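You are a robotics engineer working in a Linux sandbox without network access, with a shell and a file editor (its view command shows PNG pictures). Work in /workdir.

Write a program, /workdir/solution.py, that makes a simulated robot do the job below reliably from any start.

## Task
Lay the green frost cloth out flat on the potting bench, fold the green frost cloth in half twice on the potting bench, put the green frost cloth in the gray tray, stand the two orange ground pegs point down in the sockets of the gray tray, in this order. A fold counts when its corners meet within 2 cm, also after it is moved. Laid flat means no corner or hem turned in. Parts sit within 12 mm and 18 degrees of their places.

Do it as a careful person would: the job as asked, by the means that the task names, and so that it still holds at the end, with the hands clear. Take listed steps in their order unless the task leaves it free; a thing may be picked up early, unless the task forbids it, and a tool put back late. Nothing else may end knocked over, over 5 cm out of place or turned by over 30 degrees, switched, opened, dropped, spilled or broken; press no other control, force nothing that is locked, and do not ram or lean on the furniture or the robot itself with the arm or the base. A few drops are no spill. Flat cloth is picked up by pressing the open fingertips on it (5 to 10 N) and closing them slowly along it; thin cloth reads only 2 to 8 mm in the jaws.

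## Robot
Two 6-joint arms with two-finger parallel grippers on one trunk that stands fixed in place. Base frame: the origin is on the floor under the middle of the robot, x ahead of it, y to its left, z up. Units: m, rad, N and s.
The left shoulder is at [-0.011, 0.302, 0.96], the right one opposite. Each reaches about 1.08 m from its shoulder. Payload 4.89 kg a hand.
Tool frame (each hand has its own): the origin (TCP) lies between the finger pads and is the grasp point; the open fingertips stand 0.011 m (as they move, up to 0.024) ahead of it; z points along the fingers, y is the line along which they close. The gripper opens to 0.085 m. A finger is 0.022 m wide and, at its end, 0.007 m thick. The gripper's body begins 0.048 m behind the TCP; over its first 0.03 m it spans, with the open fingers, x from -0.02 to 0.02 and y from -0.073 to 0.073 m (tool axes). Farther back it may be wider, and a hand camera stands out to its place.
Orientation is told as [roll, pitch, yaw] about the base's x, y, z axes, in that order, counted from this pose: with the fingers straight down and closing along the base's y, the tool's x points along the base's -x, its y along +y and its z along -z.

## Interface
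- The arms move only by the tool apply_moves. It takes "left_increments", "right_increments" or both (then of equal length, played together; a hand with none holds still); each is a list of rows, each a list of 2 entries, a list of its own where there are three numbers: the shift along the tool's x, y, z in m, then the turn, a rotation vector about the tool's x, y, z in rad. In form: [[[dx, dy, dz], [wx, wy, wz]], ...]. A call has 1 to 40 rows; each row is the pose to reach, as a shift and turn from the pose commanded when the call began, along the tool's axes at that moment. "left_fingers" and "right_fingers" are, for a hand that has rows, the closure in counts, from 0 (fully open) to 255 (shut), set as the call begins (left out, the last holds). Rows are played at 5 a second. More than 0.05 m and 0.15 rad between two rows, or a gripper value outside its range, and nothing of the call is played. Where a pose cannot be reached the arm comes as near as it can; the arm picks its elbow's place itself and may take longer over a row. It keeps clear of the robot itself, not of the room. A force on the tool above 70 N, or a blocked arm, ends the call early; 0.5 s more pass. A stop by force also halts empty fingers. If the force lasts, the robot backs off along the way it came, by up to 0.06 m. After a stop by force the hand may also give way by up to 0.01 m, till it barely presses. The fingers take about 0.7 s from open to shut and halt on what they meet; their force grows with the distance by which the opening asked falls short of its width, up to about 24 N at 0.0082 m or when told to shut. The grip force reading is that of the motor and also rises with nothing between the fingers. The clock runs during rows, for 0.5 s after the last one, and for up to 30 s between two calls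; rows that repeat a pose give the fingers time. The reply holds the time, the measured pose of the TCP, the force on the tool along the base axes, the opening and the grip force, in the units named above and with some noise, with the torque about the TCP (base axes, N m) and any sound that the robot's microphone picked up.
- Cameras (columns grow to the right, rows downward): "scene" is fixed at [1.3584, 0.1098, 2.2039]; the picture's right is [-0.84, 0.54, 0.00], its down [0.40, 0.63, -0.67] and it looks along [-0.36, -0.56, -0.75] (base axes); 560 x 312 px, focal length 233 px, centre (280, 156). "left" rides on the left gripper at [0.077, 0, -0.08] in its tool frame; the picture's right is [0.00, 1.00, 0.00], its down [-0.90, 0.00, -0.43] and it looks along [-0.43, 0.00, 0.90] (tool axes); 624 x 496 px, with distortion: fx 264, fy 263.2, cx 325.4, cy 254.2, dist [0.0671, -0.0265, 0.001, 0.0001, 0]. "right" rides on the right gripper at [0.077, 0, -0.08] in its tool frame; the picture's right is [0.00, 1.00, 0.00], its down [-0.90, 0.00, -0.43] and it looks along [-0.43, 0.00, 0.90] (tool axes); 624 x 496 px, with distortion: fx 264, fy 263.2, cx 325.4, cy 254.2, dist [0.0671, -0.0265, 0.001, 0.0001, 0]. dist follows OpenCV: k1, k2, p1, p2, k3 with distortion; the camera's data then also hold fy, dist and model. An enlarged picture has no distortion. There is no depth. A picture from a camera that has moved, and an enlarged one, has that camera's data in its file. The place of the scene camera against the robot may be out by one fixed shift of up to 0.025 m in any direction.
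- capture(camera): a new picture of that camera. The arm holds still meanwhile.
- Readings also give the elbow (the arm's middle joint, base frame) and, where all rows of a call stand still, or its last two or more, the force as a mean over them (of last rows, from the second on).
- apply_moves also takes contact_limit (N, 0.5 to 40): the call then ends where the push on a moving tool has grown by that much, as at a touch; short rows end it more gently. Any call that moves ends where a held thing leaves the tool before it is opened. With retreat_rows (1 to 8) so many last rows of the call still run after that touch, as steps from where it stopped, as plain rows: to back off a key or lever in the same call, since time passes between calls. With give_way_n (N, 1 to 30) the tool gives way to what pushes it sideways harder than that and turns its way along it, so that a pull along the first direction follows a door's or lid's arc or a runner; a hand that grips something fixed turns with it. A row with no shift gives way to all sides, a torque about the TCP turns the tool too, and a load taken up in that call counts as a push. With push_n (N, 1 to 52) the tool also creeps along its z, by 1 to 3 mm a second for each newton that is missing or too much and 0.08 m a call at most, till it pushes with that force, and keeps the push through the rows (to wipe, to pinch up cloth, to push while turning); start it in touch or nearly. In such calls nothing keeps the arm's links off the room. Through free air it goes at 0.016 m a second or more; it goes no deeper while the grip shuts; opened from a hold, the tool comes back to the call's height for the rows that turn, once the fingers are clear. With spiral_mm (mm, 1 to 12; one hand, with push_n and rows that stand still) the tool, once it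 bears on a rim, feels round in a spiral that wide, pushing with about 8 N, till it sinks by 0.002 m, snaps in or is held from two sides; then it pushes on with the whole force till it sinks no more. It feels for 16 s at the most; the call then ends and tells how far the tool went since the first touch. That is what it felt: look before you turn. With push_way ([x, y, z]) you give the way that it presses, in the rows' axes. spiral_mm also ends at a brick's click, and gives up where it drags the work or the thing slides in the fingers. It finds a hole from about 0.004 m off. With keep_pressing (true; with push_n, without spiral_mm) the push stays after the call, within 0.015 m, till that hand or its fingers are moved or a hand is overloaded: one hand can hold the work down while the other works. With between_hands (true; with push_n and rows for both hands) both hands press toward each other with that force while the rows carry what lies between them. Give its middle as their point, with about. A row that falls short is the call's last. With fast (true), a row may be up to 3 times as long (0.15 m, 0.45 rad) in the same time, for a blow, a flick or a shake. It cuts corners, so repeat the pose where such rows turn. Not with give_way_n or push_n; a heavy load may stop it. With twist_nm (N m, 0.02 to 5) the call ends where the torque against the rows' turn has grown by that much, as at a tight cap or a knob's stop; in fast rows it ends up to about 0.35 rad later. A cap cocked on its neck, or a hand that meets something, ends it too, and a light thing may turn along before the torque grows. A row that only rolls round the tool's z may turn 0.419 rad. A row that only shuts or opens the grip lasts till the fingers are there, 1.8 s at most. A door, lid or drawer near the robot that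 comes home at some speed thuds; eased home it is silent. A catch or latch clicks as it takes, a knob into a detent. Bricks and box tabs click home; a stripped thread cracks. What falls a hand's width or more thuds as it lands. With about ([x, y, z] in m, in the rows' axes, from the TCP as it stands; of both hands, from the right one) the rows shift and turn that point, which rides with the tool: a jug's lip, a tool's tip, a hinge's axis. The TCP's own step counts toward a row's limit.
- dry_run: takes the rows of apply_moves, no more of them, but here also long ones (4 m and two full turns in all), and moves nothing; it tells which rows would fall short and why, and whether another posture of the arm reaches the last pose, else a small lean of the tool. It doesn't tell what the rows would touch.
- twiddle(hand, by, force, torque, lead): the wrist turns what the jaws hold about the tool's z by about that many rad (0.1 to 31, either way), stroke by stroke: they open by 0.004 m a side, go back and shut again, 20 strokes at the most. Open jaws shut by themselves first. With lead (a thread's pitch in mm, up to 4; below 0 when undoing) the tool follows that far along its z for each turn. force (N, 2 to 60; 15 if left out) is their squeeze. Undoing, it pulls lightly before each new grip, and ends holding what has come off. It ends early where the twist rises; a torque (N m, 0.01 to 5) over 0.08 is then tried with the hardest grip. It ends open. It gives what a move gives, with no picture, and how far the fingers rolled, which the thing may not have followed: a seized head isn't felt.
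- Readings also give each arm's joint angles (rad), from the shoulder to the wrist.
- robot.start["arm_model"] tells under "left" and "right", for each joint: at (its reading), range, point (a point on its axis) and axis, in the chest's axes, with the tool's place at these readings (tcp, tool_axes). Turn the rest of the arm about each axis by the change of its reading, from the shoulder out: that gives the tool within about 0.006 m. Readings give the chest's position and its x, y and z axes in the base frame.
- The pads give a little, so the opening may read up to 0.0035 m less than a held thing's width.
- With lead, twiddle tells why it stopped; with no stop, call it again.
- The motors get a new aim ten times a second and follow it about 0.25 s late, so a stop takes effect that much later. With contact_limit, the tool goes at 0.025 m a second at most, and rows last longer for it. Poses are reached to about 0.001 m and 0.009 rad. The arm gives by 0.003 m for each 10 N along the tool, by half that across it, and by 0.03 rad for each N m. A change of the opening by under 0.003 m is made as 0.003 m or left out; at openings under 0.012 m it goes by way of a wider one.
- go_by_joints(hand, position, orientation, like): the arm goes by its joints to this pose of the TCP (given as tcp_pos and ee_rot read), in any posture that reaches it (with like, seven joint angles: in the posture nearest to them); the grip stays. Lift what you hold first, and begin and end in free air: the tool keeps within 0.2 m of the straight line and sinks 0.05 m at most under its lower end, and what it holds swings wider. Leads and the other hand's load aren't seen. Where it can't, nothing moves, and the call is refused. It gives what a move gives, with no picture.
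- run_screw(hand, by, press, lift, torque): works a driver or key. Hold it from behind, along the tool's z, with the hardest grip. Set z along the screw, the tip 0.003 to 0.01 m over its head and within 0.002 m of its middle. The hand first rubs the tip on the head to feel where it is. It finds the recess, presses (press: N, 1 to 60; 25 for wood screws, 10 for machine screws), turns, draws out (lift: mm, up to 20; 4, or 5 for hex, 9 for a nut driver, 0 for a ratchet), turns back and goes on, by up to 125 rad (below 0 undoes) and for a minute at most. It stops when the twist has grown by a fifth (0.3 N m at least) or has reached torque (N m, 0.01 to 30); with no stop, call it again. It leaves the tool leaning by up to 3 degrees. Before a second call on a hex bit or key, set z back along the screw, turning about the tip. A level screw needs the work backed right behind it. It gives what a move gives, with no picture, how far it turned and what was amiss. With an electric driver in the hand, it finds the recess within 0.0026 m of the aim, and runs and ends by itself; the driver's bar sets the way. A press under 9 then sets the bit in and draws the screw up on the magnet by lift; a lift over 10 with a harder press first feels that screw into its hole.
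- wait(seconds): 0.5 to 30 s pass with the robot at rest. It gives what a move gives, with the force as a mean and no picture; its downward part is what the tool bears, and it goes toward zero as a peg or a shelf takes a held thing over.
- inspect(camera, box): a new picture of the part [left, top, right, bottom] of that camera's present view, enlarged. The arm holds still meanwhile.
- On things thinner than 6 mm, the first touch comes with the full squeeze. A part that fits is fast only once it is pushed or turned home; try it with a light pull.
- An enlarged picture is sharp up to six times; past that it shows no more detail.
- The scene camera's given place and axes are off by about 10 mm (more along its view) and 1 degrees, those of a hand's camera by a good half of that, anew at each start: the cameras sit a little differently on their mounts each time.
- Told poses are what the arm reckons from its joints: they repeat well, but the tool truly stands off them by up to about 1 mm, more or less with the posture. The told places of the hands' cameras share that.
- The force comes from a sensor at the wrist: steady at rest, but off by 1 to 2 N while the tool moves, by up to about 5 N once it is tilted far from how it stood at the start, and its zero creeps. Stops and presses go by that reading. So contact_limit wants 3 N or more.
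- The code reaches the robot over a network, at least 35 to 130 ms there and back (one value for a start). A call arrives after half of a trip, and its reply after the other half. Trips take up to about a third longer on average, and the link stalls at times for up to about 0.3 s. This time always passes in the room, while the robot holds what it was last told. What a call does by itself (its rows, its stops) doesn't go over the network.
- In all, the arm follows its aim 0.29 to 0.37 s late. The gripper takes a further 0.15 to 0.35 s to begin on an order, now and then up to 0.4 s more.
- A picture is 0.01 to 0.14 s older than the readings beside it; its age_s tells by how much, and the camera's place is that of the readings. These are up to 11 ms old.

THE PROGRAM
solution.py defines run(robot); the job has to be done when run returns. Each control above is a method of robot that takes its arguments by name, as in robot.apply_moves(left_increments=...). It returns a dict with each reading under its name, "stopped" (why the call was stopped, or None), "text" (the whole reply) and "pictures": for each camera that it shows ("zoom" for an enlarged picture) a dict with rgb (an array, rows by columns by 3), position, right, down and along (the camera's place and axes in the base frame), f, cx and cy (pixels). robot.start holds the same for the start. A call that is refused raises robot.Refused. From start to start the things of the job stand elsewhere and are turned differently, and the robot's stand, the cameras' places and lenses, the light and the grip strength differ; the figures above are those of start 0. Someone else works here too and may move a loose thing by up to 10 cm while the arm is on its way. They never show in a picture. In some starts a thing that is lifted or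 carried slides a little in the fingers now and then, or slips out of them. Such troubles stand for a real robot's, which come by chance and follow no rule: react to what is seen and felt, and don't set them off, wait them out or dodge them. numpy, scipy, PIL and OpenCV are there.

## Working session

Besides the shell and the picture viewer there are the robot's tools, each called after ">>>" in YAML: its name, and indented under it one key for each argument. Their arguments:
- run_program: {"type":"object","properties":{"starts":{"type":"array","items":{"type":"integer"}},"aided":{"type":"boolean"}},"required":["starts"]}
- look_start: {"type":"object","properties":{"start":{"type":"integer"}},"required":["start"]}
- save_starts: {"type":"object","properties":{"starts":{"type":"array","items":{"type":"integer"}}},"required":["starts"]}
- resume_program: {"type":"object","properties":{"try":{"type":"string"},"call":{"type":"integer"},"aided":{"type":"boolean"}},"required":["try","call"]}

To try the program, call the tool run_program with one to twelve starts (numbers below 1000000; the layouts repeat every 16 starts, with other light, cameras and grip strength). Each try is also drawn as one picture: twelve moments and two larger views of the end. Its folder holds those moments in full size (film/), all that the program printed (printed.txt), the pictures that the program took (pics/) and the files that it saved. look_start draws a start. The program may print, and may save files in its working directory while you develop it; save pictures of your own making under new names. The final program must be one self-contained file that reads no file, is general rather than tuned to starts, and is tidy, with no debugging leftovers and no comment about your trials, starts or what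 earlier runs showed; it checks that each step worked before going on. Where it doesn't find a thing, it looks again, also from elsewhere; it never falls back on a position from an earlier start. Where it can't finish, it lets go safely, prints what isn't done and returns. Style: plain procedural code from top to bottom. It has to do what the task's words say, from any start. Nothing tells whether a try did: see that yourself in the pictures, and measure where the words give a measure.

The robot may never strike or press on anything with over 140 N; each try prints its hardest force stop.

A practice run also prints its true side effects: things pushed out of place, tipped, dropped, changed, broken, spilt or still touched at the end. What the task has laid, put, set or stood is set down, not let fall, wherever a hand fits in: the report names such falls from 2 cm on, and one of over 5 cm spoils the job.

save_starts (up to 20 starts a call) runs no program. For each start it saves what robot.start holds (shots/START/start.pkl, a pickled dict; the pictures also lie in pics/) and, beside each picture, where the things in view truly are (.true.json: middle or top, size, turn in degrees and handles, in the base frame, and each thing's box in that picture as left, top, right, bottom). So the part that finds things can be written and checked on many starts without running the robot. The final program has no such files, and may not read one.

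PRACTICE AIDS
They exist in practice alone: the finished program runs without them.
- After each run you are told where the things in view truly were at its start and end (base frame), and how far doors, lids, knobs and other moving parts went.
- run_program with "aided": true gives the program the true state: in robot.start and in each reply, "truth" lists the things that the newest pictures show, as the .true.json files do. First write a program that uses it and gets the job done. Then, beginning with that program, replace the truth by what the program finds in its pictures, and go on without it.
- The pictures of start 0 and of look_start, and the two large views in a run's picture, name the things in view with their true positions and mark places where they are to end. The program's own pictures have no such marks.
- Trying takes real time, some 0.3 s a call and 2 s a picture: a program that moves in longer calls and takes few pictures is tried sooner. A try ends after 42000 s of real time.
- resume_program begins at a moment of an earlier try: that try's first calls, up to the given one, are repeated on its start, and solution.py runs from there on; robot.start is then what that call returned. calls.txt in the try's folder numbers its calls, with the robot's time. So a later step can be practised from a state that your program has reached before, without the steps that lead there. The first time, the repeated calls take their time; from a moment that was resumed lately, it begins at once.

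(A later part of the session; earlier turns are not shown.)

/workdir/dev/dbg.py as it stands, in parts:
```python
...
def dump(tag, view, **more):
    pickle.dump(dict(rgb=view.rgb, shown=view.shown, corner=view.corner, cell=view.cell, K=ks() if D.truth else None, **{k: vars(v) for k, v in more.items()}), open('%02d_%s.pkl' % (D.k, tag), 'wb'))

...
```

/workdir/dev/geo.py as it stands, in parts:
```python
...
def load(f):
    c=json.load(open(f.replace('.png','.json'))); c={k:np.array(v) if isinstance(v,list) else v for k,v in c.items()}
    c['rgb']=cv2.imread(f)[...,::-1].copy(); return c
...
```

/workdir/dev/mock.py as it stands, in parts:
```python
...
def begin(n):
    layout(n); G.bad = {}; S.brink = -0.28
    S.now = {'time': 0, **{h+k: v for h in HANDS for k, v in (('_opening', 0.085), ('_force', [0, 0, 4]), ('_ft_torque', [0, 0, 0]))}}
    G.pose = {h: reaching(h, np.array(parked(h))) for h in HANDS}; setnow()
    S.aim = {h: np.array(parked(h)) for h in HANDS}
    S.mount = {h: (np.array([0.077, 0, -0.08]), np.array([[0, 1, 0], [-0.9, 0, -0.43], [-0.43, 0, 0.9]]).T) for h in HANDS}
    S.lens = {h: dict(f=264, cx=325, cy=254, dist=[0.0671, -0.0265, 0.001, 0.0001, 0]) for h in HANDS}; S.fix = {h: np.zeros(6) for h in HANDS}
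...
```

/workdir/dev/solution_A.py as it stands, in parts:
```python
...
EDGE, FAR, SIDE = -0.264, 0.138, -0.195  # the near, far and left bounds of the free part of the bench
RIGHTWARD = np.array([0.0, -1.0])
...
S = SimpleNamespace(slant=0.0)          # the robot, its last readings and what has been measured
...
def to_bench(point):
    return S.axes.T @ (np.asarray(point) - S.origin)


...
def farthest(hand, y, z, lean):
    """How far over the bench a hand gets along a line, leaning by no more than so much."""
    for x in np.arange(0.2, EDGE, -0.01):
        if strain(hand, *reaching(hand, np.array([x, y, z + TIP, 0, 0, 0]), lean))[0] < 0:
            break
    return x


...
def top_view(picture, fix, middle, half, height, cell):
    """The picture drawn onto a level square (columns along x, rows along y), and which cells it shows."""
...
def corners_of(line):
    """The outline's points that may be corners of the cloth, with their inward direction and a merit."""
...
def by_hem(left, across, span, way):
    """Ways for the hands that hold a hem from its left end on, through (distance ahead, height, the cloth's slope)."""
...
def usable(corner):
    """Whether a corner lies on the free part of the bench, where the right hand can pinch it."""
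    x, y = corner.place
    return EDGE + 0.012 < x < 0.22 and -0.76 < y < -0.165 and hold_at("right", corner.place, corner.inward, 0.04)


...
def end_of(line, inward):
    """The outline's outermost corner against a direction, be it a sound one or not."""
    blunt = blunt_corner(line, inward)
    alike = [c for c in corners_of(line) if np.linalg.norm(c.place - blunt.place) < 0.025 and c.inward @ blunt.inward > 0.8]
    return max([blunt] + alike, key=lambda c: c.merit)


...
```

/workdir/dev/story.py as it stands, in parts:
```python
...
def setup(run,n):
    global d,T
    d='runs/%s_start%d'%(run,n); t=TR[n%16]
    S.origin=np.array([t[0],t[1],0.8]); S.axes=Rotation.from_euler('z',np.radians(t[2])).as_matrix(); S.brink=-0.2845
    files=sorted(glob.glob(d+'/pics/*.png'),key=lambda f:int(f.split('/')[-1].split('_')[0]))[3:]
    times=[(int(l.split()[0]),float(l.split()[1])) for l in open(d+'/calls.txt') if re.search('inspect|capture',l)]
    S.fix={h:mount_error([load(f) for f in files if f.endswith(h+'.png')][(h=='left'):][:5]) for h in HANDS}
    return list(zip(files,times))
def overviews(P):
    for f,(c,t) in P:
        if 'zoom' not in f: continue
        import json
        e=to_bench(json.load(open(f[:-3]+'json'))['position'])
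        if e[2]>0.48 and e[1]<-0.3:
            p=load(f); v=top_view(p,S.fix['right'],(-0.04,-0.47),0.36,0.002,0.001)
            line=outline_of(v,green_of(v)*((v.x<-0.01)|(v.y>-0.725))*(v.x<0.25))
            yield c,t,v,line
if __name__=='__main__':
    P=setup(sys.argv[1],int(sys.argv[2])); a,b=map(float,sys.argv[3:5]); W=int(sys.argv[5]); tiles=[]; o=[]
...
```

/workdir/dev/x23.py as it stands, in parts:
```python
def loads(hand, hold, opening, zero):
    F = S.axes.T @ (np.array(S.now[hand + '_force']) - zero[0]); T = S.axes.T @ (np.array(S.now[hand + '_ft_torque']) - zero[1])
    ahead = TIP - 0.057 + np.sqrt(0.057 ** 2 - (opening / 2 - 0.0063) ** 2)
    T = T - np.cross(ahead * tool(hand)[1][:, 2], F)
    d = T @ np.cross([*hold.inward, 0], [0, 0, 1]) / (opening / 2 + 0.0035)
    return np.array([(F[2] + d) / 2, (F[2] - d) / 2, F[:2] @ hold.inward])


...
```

View /workdir/dev/m.png

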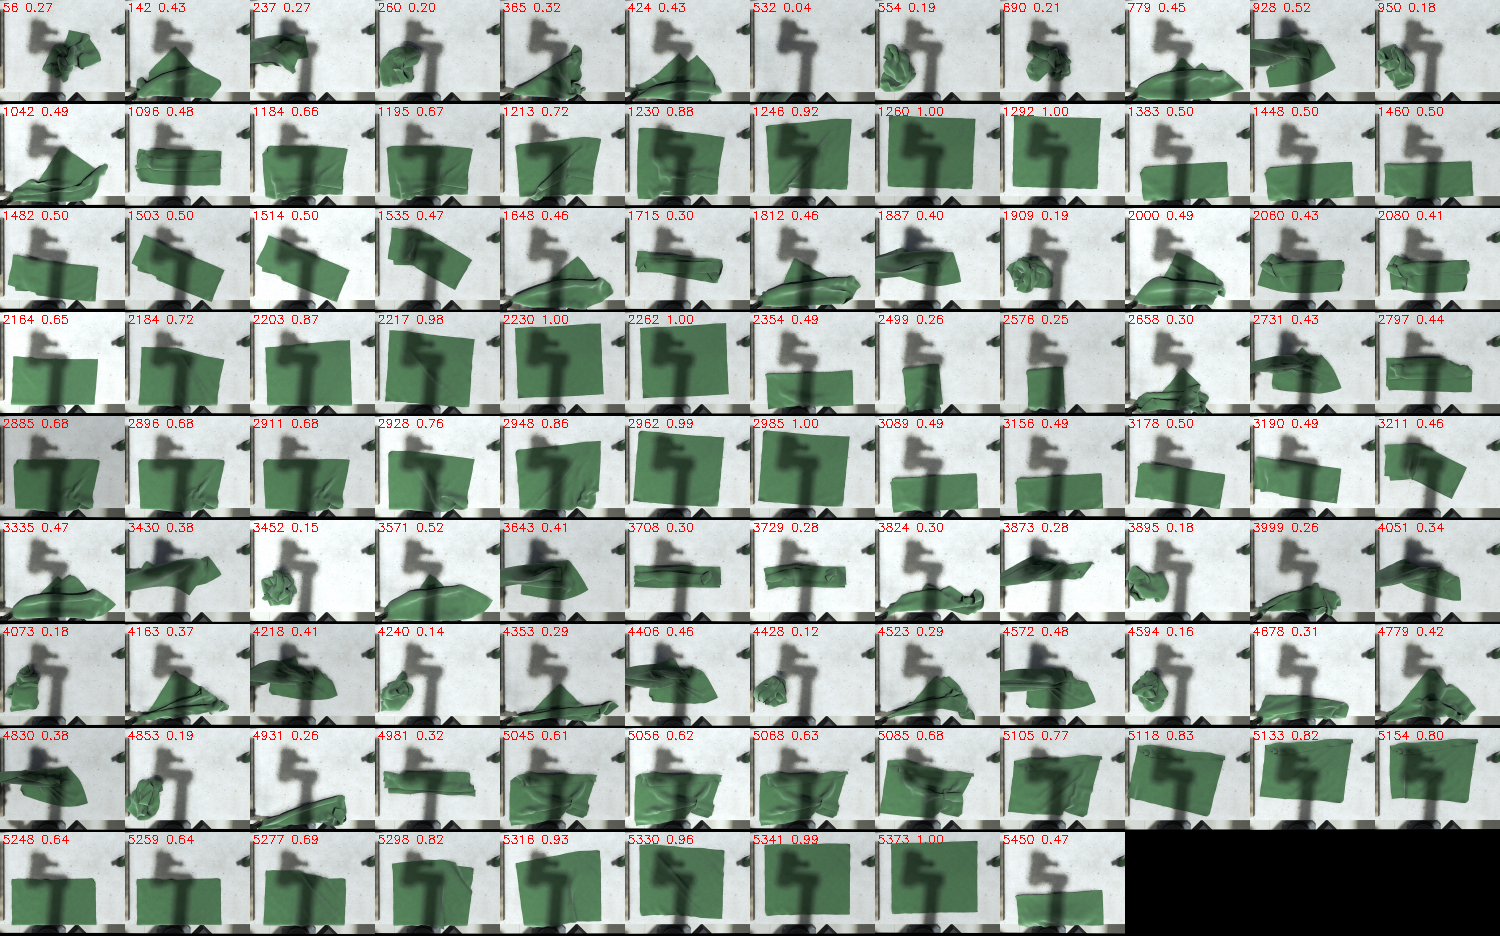

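```bash
cd /workdir; cat > dev/t35.py <<'E'
import sys; sys.argv=sys.argv[:1]
exec(open('dev/story.py').read().split("if __name__")[0])
tiles=[]
for n in (129,139,137,128,131,133):
    P=setup('111',n)
    dry=[int(l.split()[0]) for l in open(d+'/calls.txt') if 'dry_run' in l]
    for f,(c,t) in P:
        if c+1 in dry:
            p=load(f); e=to_bench(p['position'])
            if e[1]>-0.18: continue
            v=top_view(p,S.fix['left'],(-0.28,e[1]-0.02),0.05,0.002,0.00047)
            im=v.rgb.transpose(1,0,2)[::-1,::-1].copy()
            cv2.putText(im,'%d t%d y%.3f'%(n,t,e[1]),(2,11),0,0.4,(255,0,0),1); tiles.append(im)
k=7
while len(tiles)%k: tiles.append(tiles[0]*0)
cv2.imwrite('dev/m.png',np.vstack([np.hstack(tiles[i:i+k]) for i in range(0,len(tiles),k)])[...,::-1])
E
python3 dev/t35.py
```

```text
(no output)
```

View /workdir/dev/m.png

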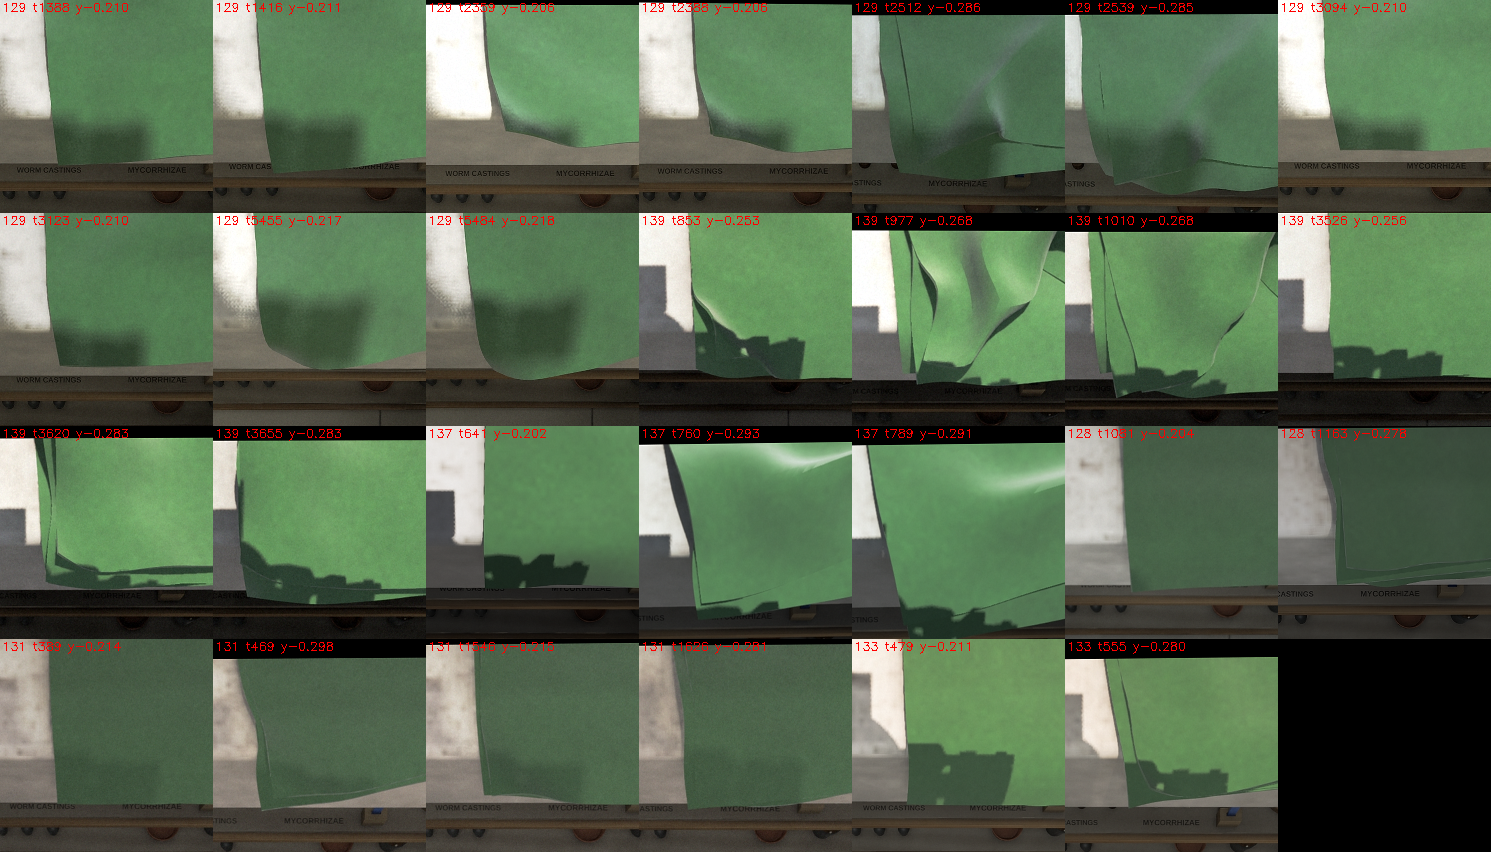

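```bash
cd /workdir; cat > dev/t36.py <<'E'
import glob,re,json,numpy as np
from collections import defaultdict
R=defaultdict(list)
for f in sorted(glob.glob('runs/09[4-9]_start*/log.txt')+glob.glob('runs/10*_start*/log.txt')):
    n=int(re.search(r'start(\d+)',f).group(1)); K=None; st=0
    for l in open(f):
        m=re.search(r'over open \S+ (\[\[.*\]\])',l)
        if m: K=np.array(json.loads(m.group(1)))
        if ' FLAT ' in l:
            nl,fl,fr,nr=[int(np.argmax(K[:,:2]@w)) for w in ([-1,1],[1,1],[1,-1],[-1,-1])]; st=1; sl=0; B=None; pl=''
        if st==1 and 'slide' in l: sl+=1
        if st==1 and 'pinch left' in l: pl=l.split()[4][-2:]
        if st==1 and 'before K' in l: B=np.array(json.loads(re.search(r'(\[\[.*\]\])',l).group(1)))
        if st==1 and 'scooped' in l:
            o=lambda k: round(np.sign(-285-B[k,0])*np.hypot(-285-B[k,0],B[k,2]) if B[k,0]<-285 else -285-B[k,0])
            H={int(a):list(map(int,b.split(','))) for a,b in re.findall(r'k(\d)\(([^)]*)\)',l)}
            dh=(np.array(H[nl])-H[fl])[[0,2]].tolist() if nl in H and fl in H else None
            R[n%16].append('%s s%d p%s L%d/%d R%d/%d o%s %s'%(f[5:8],sl,pl,o(nl),o(fl),o(nr),o(fr),l.split()[2][4:],str(dh).replace(' ',''))); st=0
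        if 'RESULT' in l: st=0
for L in sorted(R): print('L%d'%L,' | '.join(R[L]))
E
python3 dev/t36.py; cat > dev/t37.py <<'E'
import sys; sys.argv=sys.argv[:1]
exec(open('dev/story.py').read().split("if __name__")[0])
import pickle
P=setup('111',129); tiles=[]; L={}
want=(237,928,1887,2731,3430,3643,3873,4051,4218,4406,4572,4830,1383,1482,1503,3089,3178,3190)
for c,t,v,line in overviews([p for p in P if int(p[1][1]) in want]):
    im=v.rgb[100:,60:-170].transpose(1,0,2)[::-1,::-1]; W=250; im=cv2.resize(im,(W,int(W*im.shape[0]/im.shape[1])),interpolation=cv2.INTER_AREA)
    cv2.putText(im,'%d'%t,(2,11),0,0.4,(255,0,0),1); tiles.append((want.index(int(t)),im)); L[int(t)]=line
pickle.dump({t:L[t] for t in want[:12]},open('dev/ls.pkl','wb'))
tiles=[t[1] for t in sorted(tiles,key=lambda t:t[0])]; k=6
cv2.imwrite('dev/m.png',np.vstack([np.hstack(tiles[i:i+k]) for i in range(0,len(tiles),k)])[...,::-1])
E
python3 dev/t37.py
```

```text
L0 105 s1 p28 L6/13 R5/4 o15 [-12,-2] | 108 s2 p29 L19/19 R-41/2 o23 [10,7] | 108 s1 p29 L21/20 R-2/1 o23 [2,-8] | 108 s1 p23 L19/13 R-5/0 o23 [6,-1] | 109 s1 p24 L31/36 R-1/0 o2 [17,-36] | 109 s1 p21 L21/4 R-8/-3 o21 [13,-14] | 109 s1 p21 L25/24 R0/-1 o25 [-2,-2] | 109 s0 p29 L20/15 R-4/-1 o25 [9,0] | 109 s1 p25 L19/16 R-19/7 o25 [12,5]
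L1 108 s3 p23 L17/10 R0/-4 o29 [6,1] | 109 s2 p24 L17/14 R-1/8 o24 [6,-2] | 109 s2 p25 L18/16 R-1/1 o27 [2,-5]
L2 108 s0 p27 L22/24 R8/8 o24 [2,4]
L3 105 s0 p29 L21/19 R-2/0 o23 [0,-5] | 108 s0 p29 L36/0 R-3/2 o2 [19,5] | 108 s0 p29 L22/22 R4/2 o23 [0,0]
L4 109 s0 p24 L24/21 R4/1 o28 [4,0] | 109 s0 p32 L21/20 R-1/3 o24 [1,-3] | 109 s0 p32 L21/19 R-1/2 o28 [2,-1]
L5 105 s0 p29 L18/20 R-2/0 o23 [5,2] | 105 s0 p29 L21/21 R-2/-1 o23 [0,1] | 108 s0 p19 L23/18 R-3/-1 o24 [3,-7] | 108 s0 p29 L17/19 R-1/0 o24 [-3,-4]
L7 105 s0 p29 L23/23 R6/2 o23 [4,0] | 108 s0 p23 L18/17 R-4/0 o23 [1,-5] | 108 s0 p23 L21/18 R-2/1 o23 [0,-5]
L8 105 s0 p27 L27/22 R5/5 o24 [3,1] | 105 s0 p27 L19/19 R-4/0 o24 [0,-4] | 109 s0 p29 L24/21 R-1/6 o24 [5,-2] | 109 s0 p29 L17/17 R0/1 o24 [1,-3]
L9 105 s3 p27 L20/15 R0/-1 o23 [2,-5] | 108 s1 p02 L18/20 R0/0 o23 [1,2] | 109 s1 p19 L19/13 R0/3 o22 [4,-7] | 109 s2 p03 L20/19 R-1/0 o22 [-1,-4]
L10 105 s0 p32 L22/21 R0/2 o24 [5,-1] | 105 s0 p27 L23/19 R-2/-1 o24 [1,-5] | 108 s0 p24 L19/18 R-1/0 o24 [-1,-6]
L11 105 s0 p29 L19/18 R-1/2 o23 [15,-22] | 108 s0 p22 L22/21 R6/1 o22 [1,-10] | 108 s0 p33 L20/20 R-1/1 o3 [3,-3] | 108 s0 p22 L19/20 R-3/1 o22 [-3,-16] | 109 s0 p32 L20/19 R-1/0 o25 [2,-6] | 109 s0 p32 L24/24 R0/4 o24 [1,-4] | 109 s0 p27 L23/20 R3/0 o27 [13,-26]
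L12 109 s0 p29 L21/21 R-1/-1 o24 [1,-5] | 109 s0 p29 L27/21 R-2/-14 o24 [4,0]
L13 105 s0 p29 L19/20 R-3/-2 o23 [1,-2] | 105 s0 p29 L22/22 R-1/-2 o23 [2,2] | 108 s0 p29 L19/22 R0/-1 o24 [1,-4]
L14 105 s0 p29 L20/18 R-4/-3 o23 [3,-4] | 105 s0 p29 L23/20 R-1/1 o23 [2,-5] | 108 s0 p27 L21/20 R-3/-2 o24 [3,2] | 108 s0 p19 L17/18 R-3/-8 o24 [-8,-10] | 108 s0 p24 L18/17 R-1/1 o24 [1,-3]
L15 105 s0 p32 L18/20 R-1/6 o27 [3,0] | 108 s0 p24 L23/20 R-1/7 o27 [3,-5]
```

View /workdir/dev/m.png

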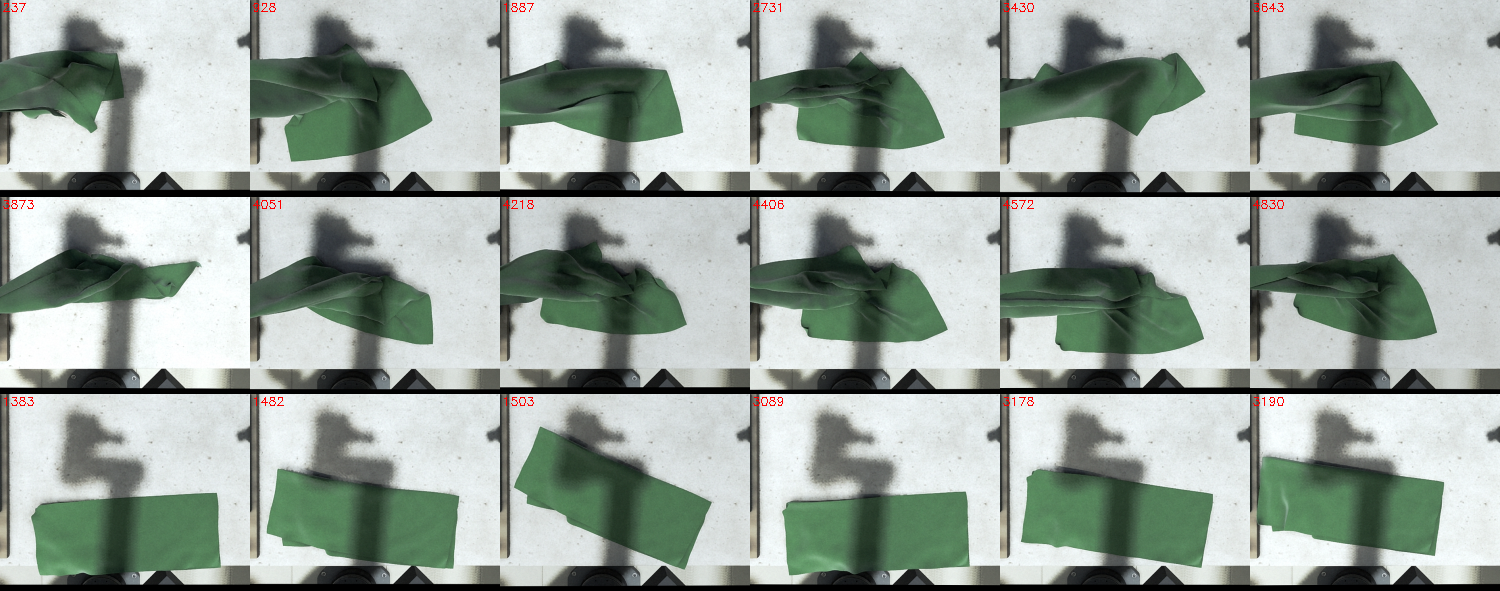

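```bash
cd /workdir; cat > dev/t38.py <<'E'
exec(open('/workdir/dev/mock.py').read().split("if __name__")[0])
import pickle
L=pickle.load(open('dev/ls.pkl','rb'))
for n in (1,9,0,5):
    begin(n); side=SIDE-0.06
    end=min(0.06,farthest("left",side-0.02,0.3,1.0)); height=np.interp(end,(-0.06,0.06),(0.36,0.26))
    print('L',n,'end %.2f h %.2f'%(end,height))
    C={}
    for t,line in L.items():
        alike=sorted((c for c in corners_of(line) if c.inward@[1.0,-1.0]>1.1),key=lambda c:c.place[0])
        C[t]=[c for c in [end_of(line,[1.0,-1.0])]+alike]
    if n==1: print({t:[(c.place.round(2).tolist(),round(float(c.merit))) for c in v] for t,v in C.items()})
    for turn in (-1.25,np.pi/2):
        S.turn={'left':turn,'right':0.0}
        p=by_hem(np.array([0.0,side-0.02]),RIGHTWARD,0.34,[(end,height-0.07,1.8)])['left'][0]
        o=[]
        for y,z in ((side+0.05,height-0.08),(-0.17,height-0.08),(-0.14,height-0.08),(-0.11,height-0.08),(-0.17,height-0.03),(-0.14,height-0.03)):
            S.aim['left']=np.array([p[0],y,z,*p[3:]])
            o.append('%.2f,%.2f:'%(y,z)+''.join('U' if any(usable(c) for c in v) else '-' for v in C.values()))
        print('  turn %.1f'%turn,' '.join(o))
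E
python3 dev/t38.py
```

```text
L 1 end -0.07 h 0.36
{237: [([-0.13, -0.11], 1), ([-0.13, -0.11], 1)], 928: [([-0.25, -0.21], 0), ([-0.25, -0.21], 0), ([-0.15, -0.11], 1)], 1887: [([-0.17, -0.11], 1), ([-0.17, -0.11], 1)], 2731: [([-0.12, -0.11], 0), ([-0.2, -0.23], -1), ([-0.12, -0.11], 0)], 3430: [([-0.17, -0.11], 1), ([-0.17, -0.11], 1)], 3643: [([-0.15, -0.11], 1), ([-0.18, -0.22], -1), ([-0.15, -0.11], 1)], 3873: [([-0.14, -0.11], 0), ([-0.14, -0.11], 0)], 4051: [([-0.15, -0.11], 1), ([-0.15, -0.11], 1)], 4218: [([-0.12, -0.11], 1), ([-0.12, -0.11], 1)], 4406: [([-0.11, -0.11], 1), ([-0.11, -0.11], 1)], 4572: [([-0.15, -0.11], 1), ([-0.15, -0.11], 1)], 4830: [([-0.08, -0.11], 0), ([-0.08, -0.11], 0)]}
  turn -1.2 -0.21,0.28:---U-U------ -0.17,0.28:---U-U------ -0.14,0.28:---U-U------ -0.11,0.28:---U-U------ -0.17,0.33:---U-U------ -0.14,0.33:---U-U------
  turn 1.6 -0.21,0.28:------------ -0.17,0.28:---U-------- -0.14,0.28:---U-U------ -0.11,0.28:---U-U------ -0.17,0.33:---U-U------ -0.14,0.33:---U-U------
L 9 end -0.04 h 0.34
  turn -1.2 -0.21,0.26:---U-U------ -0.17,0.26:---U-U------ -0.14,0.26:---U-U------ -0.11,0.26:---U-U------ -0.17,0.31:---U-U------ -0.14,0.31:---U-U------
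  turn 1.6 -0.21,0.26:------------ -0.17,0.26:---U-------- -0.14,0.26:---U-U------ -0.11,0.26:---U-U------ -0.17,0.31:---U-U------ -0.14,0.31:---U-U------
L 0 end -0.05 h 0.35
  turn -1.2 -0.21,0.27:---U-U------ -0.17,0.27:---U-U------ -0.14,0.27:---U-U------ -0.11,0.27:---U-U------ -0.17,0.32:---U-U------ -0.14,0.32:---U-U------
  turn 1.6 -0.21,0.27:---U-U------ -0.17,0.27:---U-U------ -0.14,0.27:---U-U------ -0.11,0.27:---U-U------ -0.17,0.32:---U-U------ -0.14,0.32:---U-U------
L 5 end 0.06 h 0.26
  turn -1.2 -0.21,0.18:---U-U------ -0.17,0.18:---U-U------ -0.14,0.18:---U-U------ -0.11,0.18:---U-U------ -0.17,0.23:---U-U------ -0.14,0.23:---U-U------
  turn 1.6 -0.21,0.18:---U-U------ -0.17,0.18:---U-U------ -0.14,0.18:---U-U------ -0.11,0.18:---U-U------ -0.17,0.23:---U-U------ -0.14,0.23:---U-U------
```

```bash
cd /workdir; ls dev | head -80; wc dev/core.py dev/flat.py dev/fold.py dev/pegs.py dev/final.py solution.py; cat dev/final.py
```

```text
cal
cal.py
clean.py
clean_out.py
core.py
core_083.py
core_089.py
core_091.py
core_104.py
core_108.py
core_109.py
dbg.py
e1.py
e10.py
e2.py
e3.py
e4.py
e5.py
e6.py
e7.py
e8.py
e9.py
ed.py
exp.txt
f.sh
final.py
flat.py
flat_083.py
flat_089.py
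flat_091.py
flat_104.py
flat_108.py
flat_109.py
flat_old.py
fold.py
fold_075.py
fold_077.py
fold_078.py
fold_083.py
fold_089.py
fold_091.py
fold_104.py
fold_108.py
fold_109.py
fold_1h.py
fold_dir.py
fold_old.py
fold_rev.py
geo.py
kin.py
l.sh
left.png
lib0.py
lib1.py
ls.pkl
m.png
main.py
main2.py
main3.py
main_089.py
main_dir.py
mk.sh
mock.py
mock2.py
mock3.py
mock4.py
mock5.py
mock6.py
montage.py
pegs.py
pegs_089.py
pegs_109.py
pf.py
pic.py
plan.txt
right.png
s.sh
scene.png
show.py
solution_A.py
   692   4349  33559 dev/core.py
   494   3164  24028 dev/flat.py
   343   2243  16950 dev/fold.py
   200   1248   9933 dev/pegs.py
    26     82    808 dev/final.py
  1723  10782  82427 solution.py
  3478  21868 167705 total


# ----------------------------------------------------------------- the job

def stow_cloth():
    """Lay the cloth flat, fold it twice and put it in the tray; a step that fails its check begins the whole anew."""
    while True:
        if first_fold(lay_flat()) and second_fold() and into_tray():
            if lies_in_tray():
                return
            out_of_tray()


def run(robot):
    undone = ["laying the cloth flat, folding it and putting it in the tray", "standing the pegs"]
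    try:
        wake(robot)
        survey()
        stow_cloth()
        undone.pop(0)
        stand_pegs()
    except (Unfinished, robot.Refused) as trouble:
        free_left()
        if holds("right"):
            put_down("right")
        print(f"Stopped, as {trouble}. Not done: {'; '.join(undone)}.")
```

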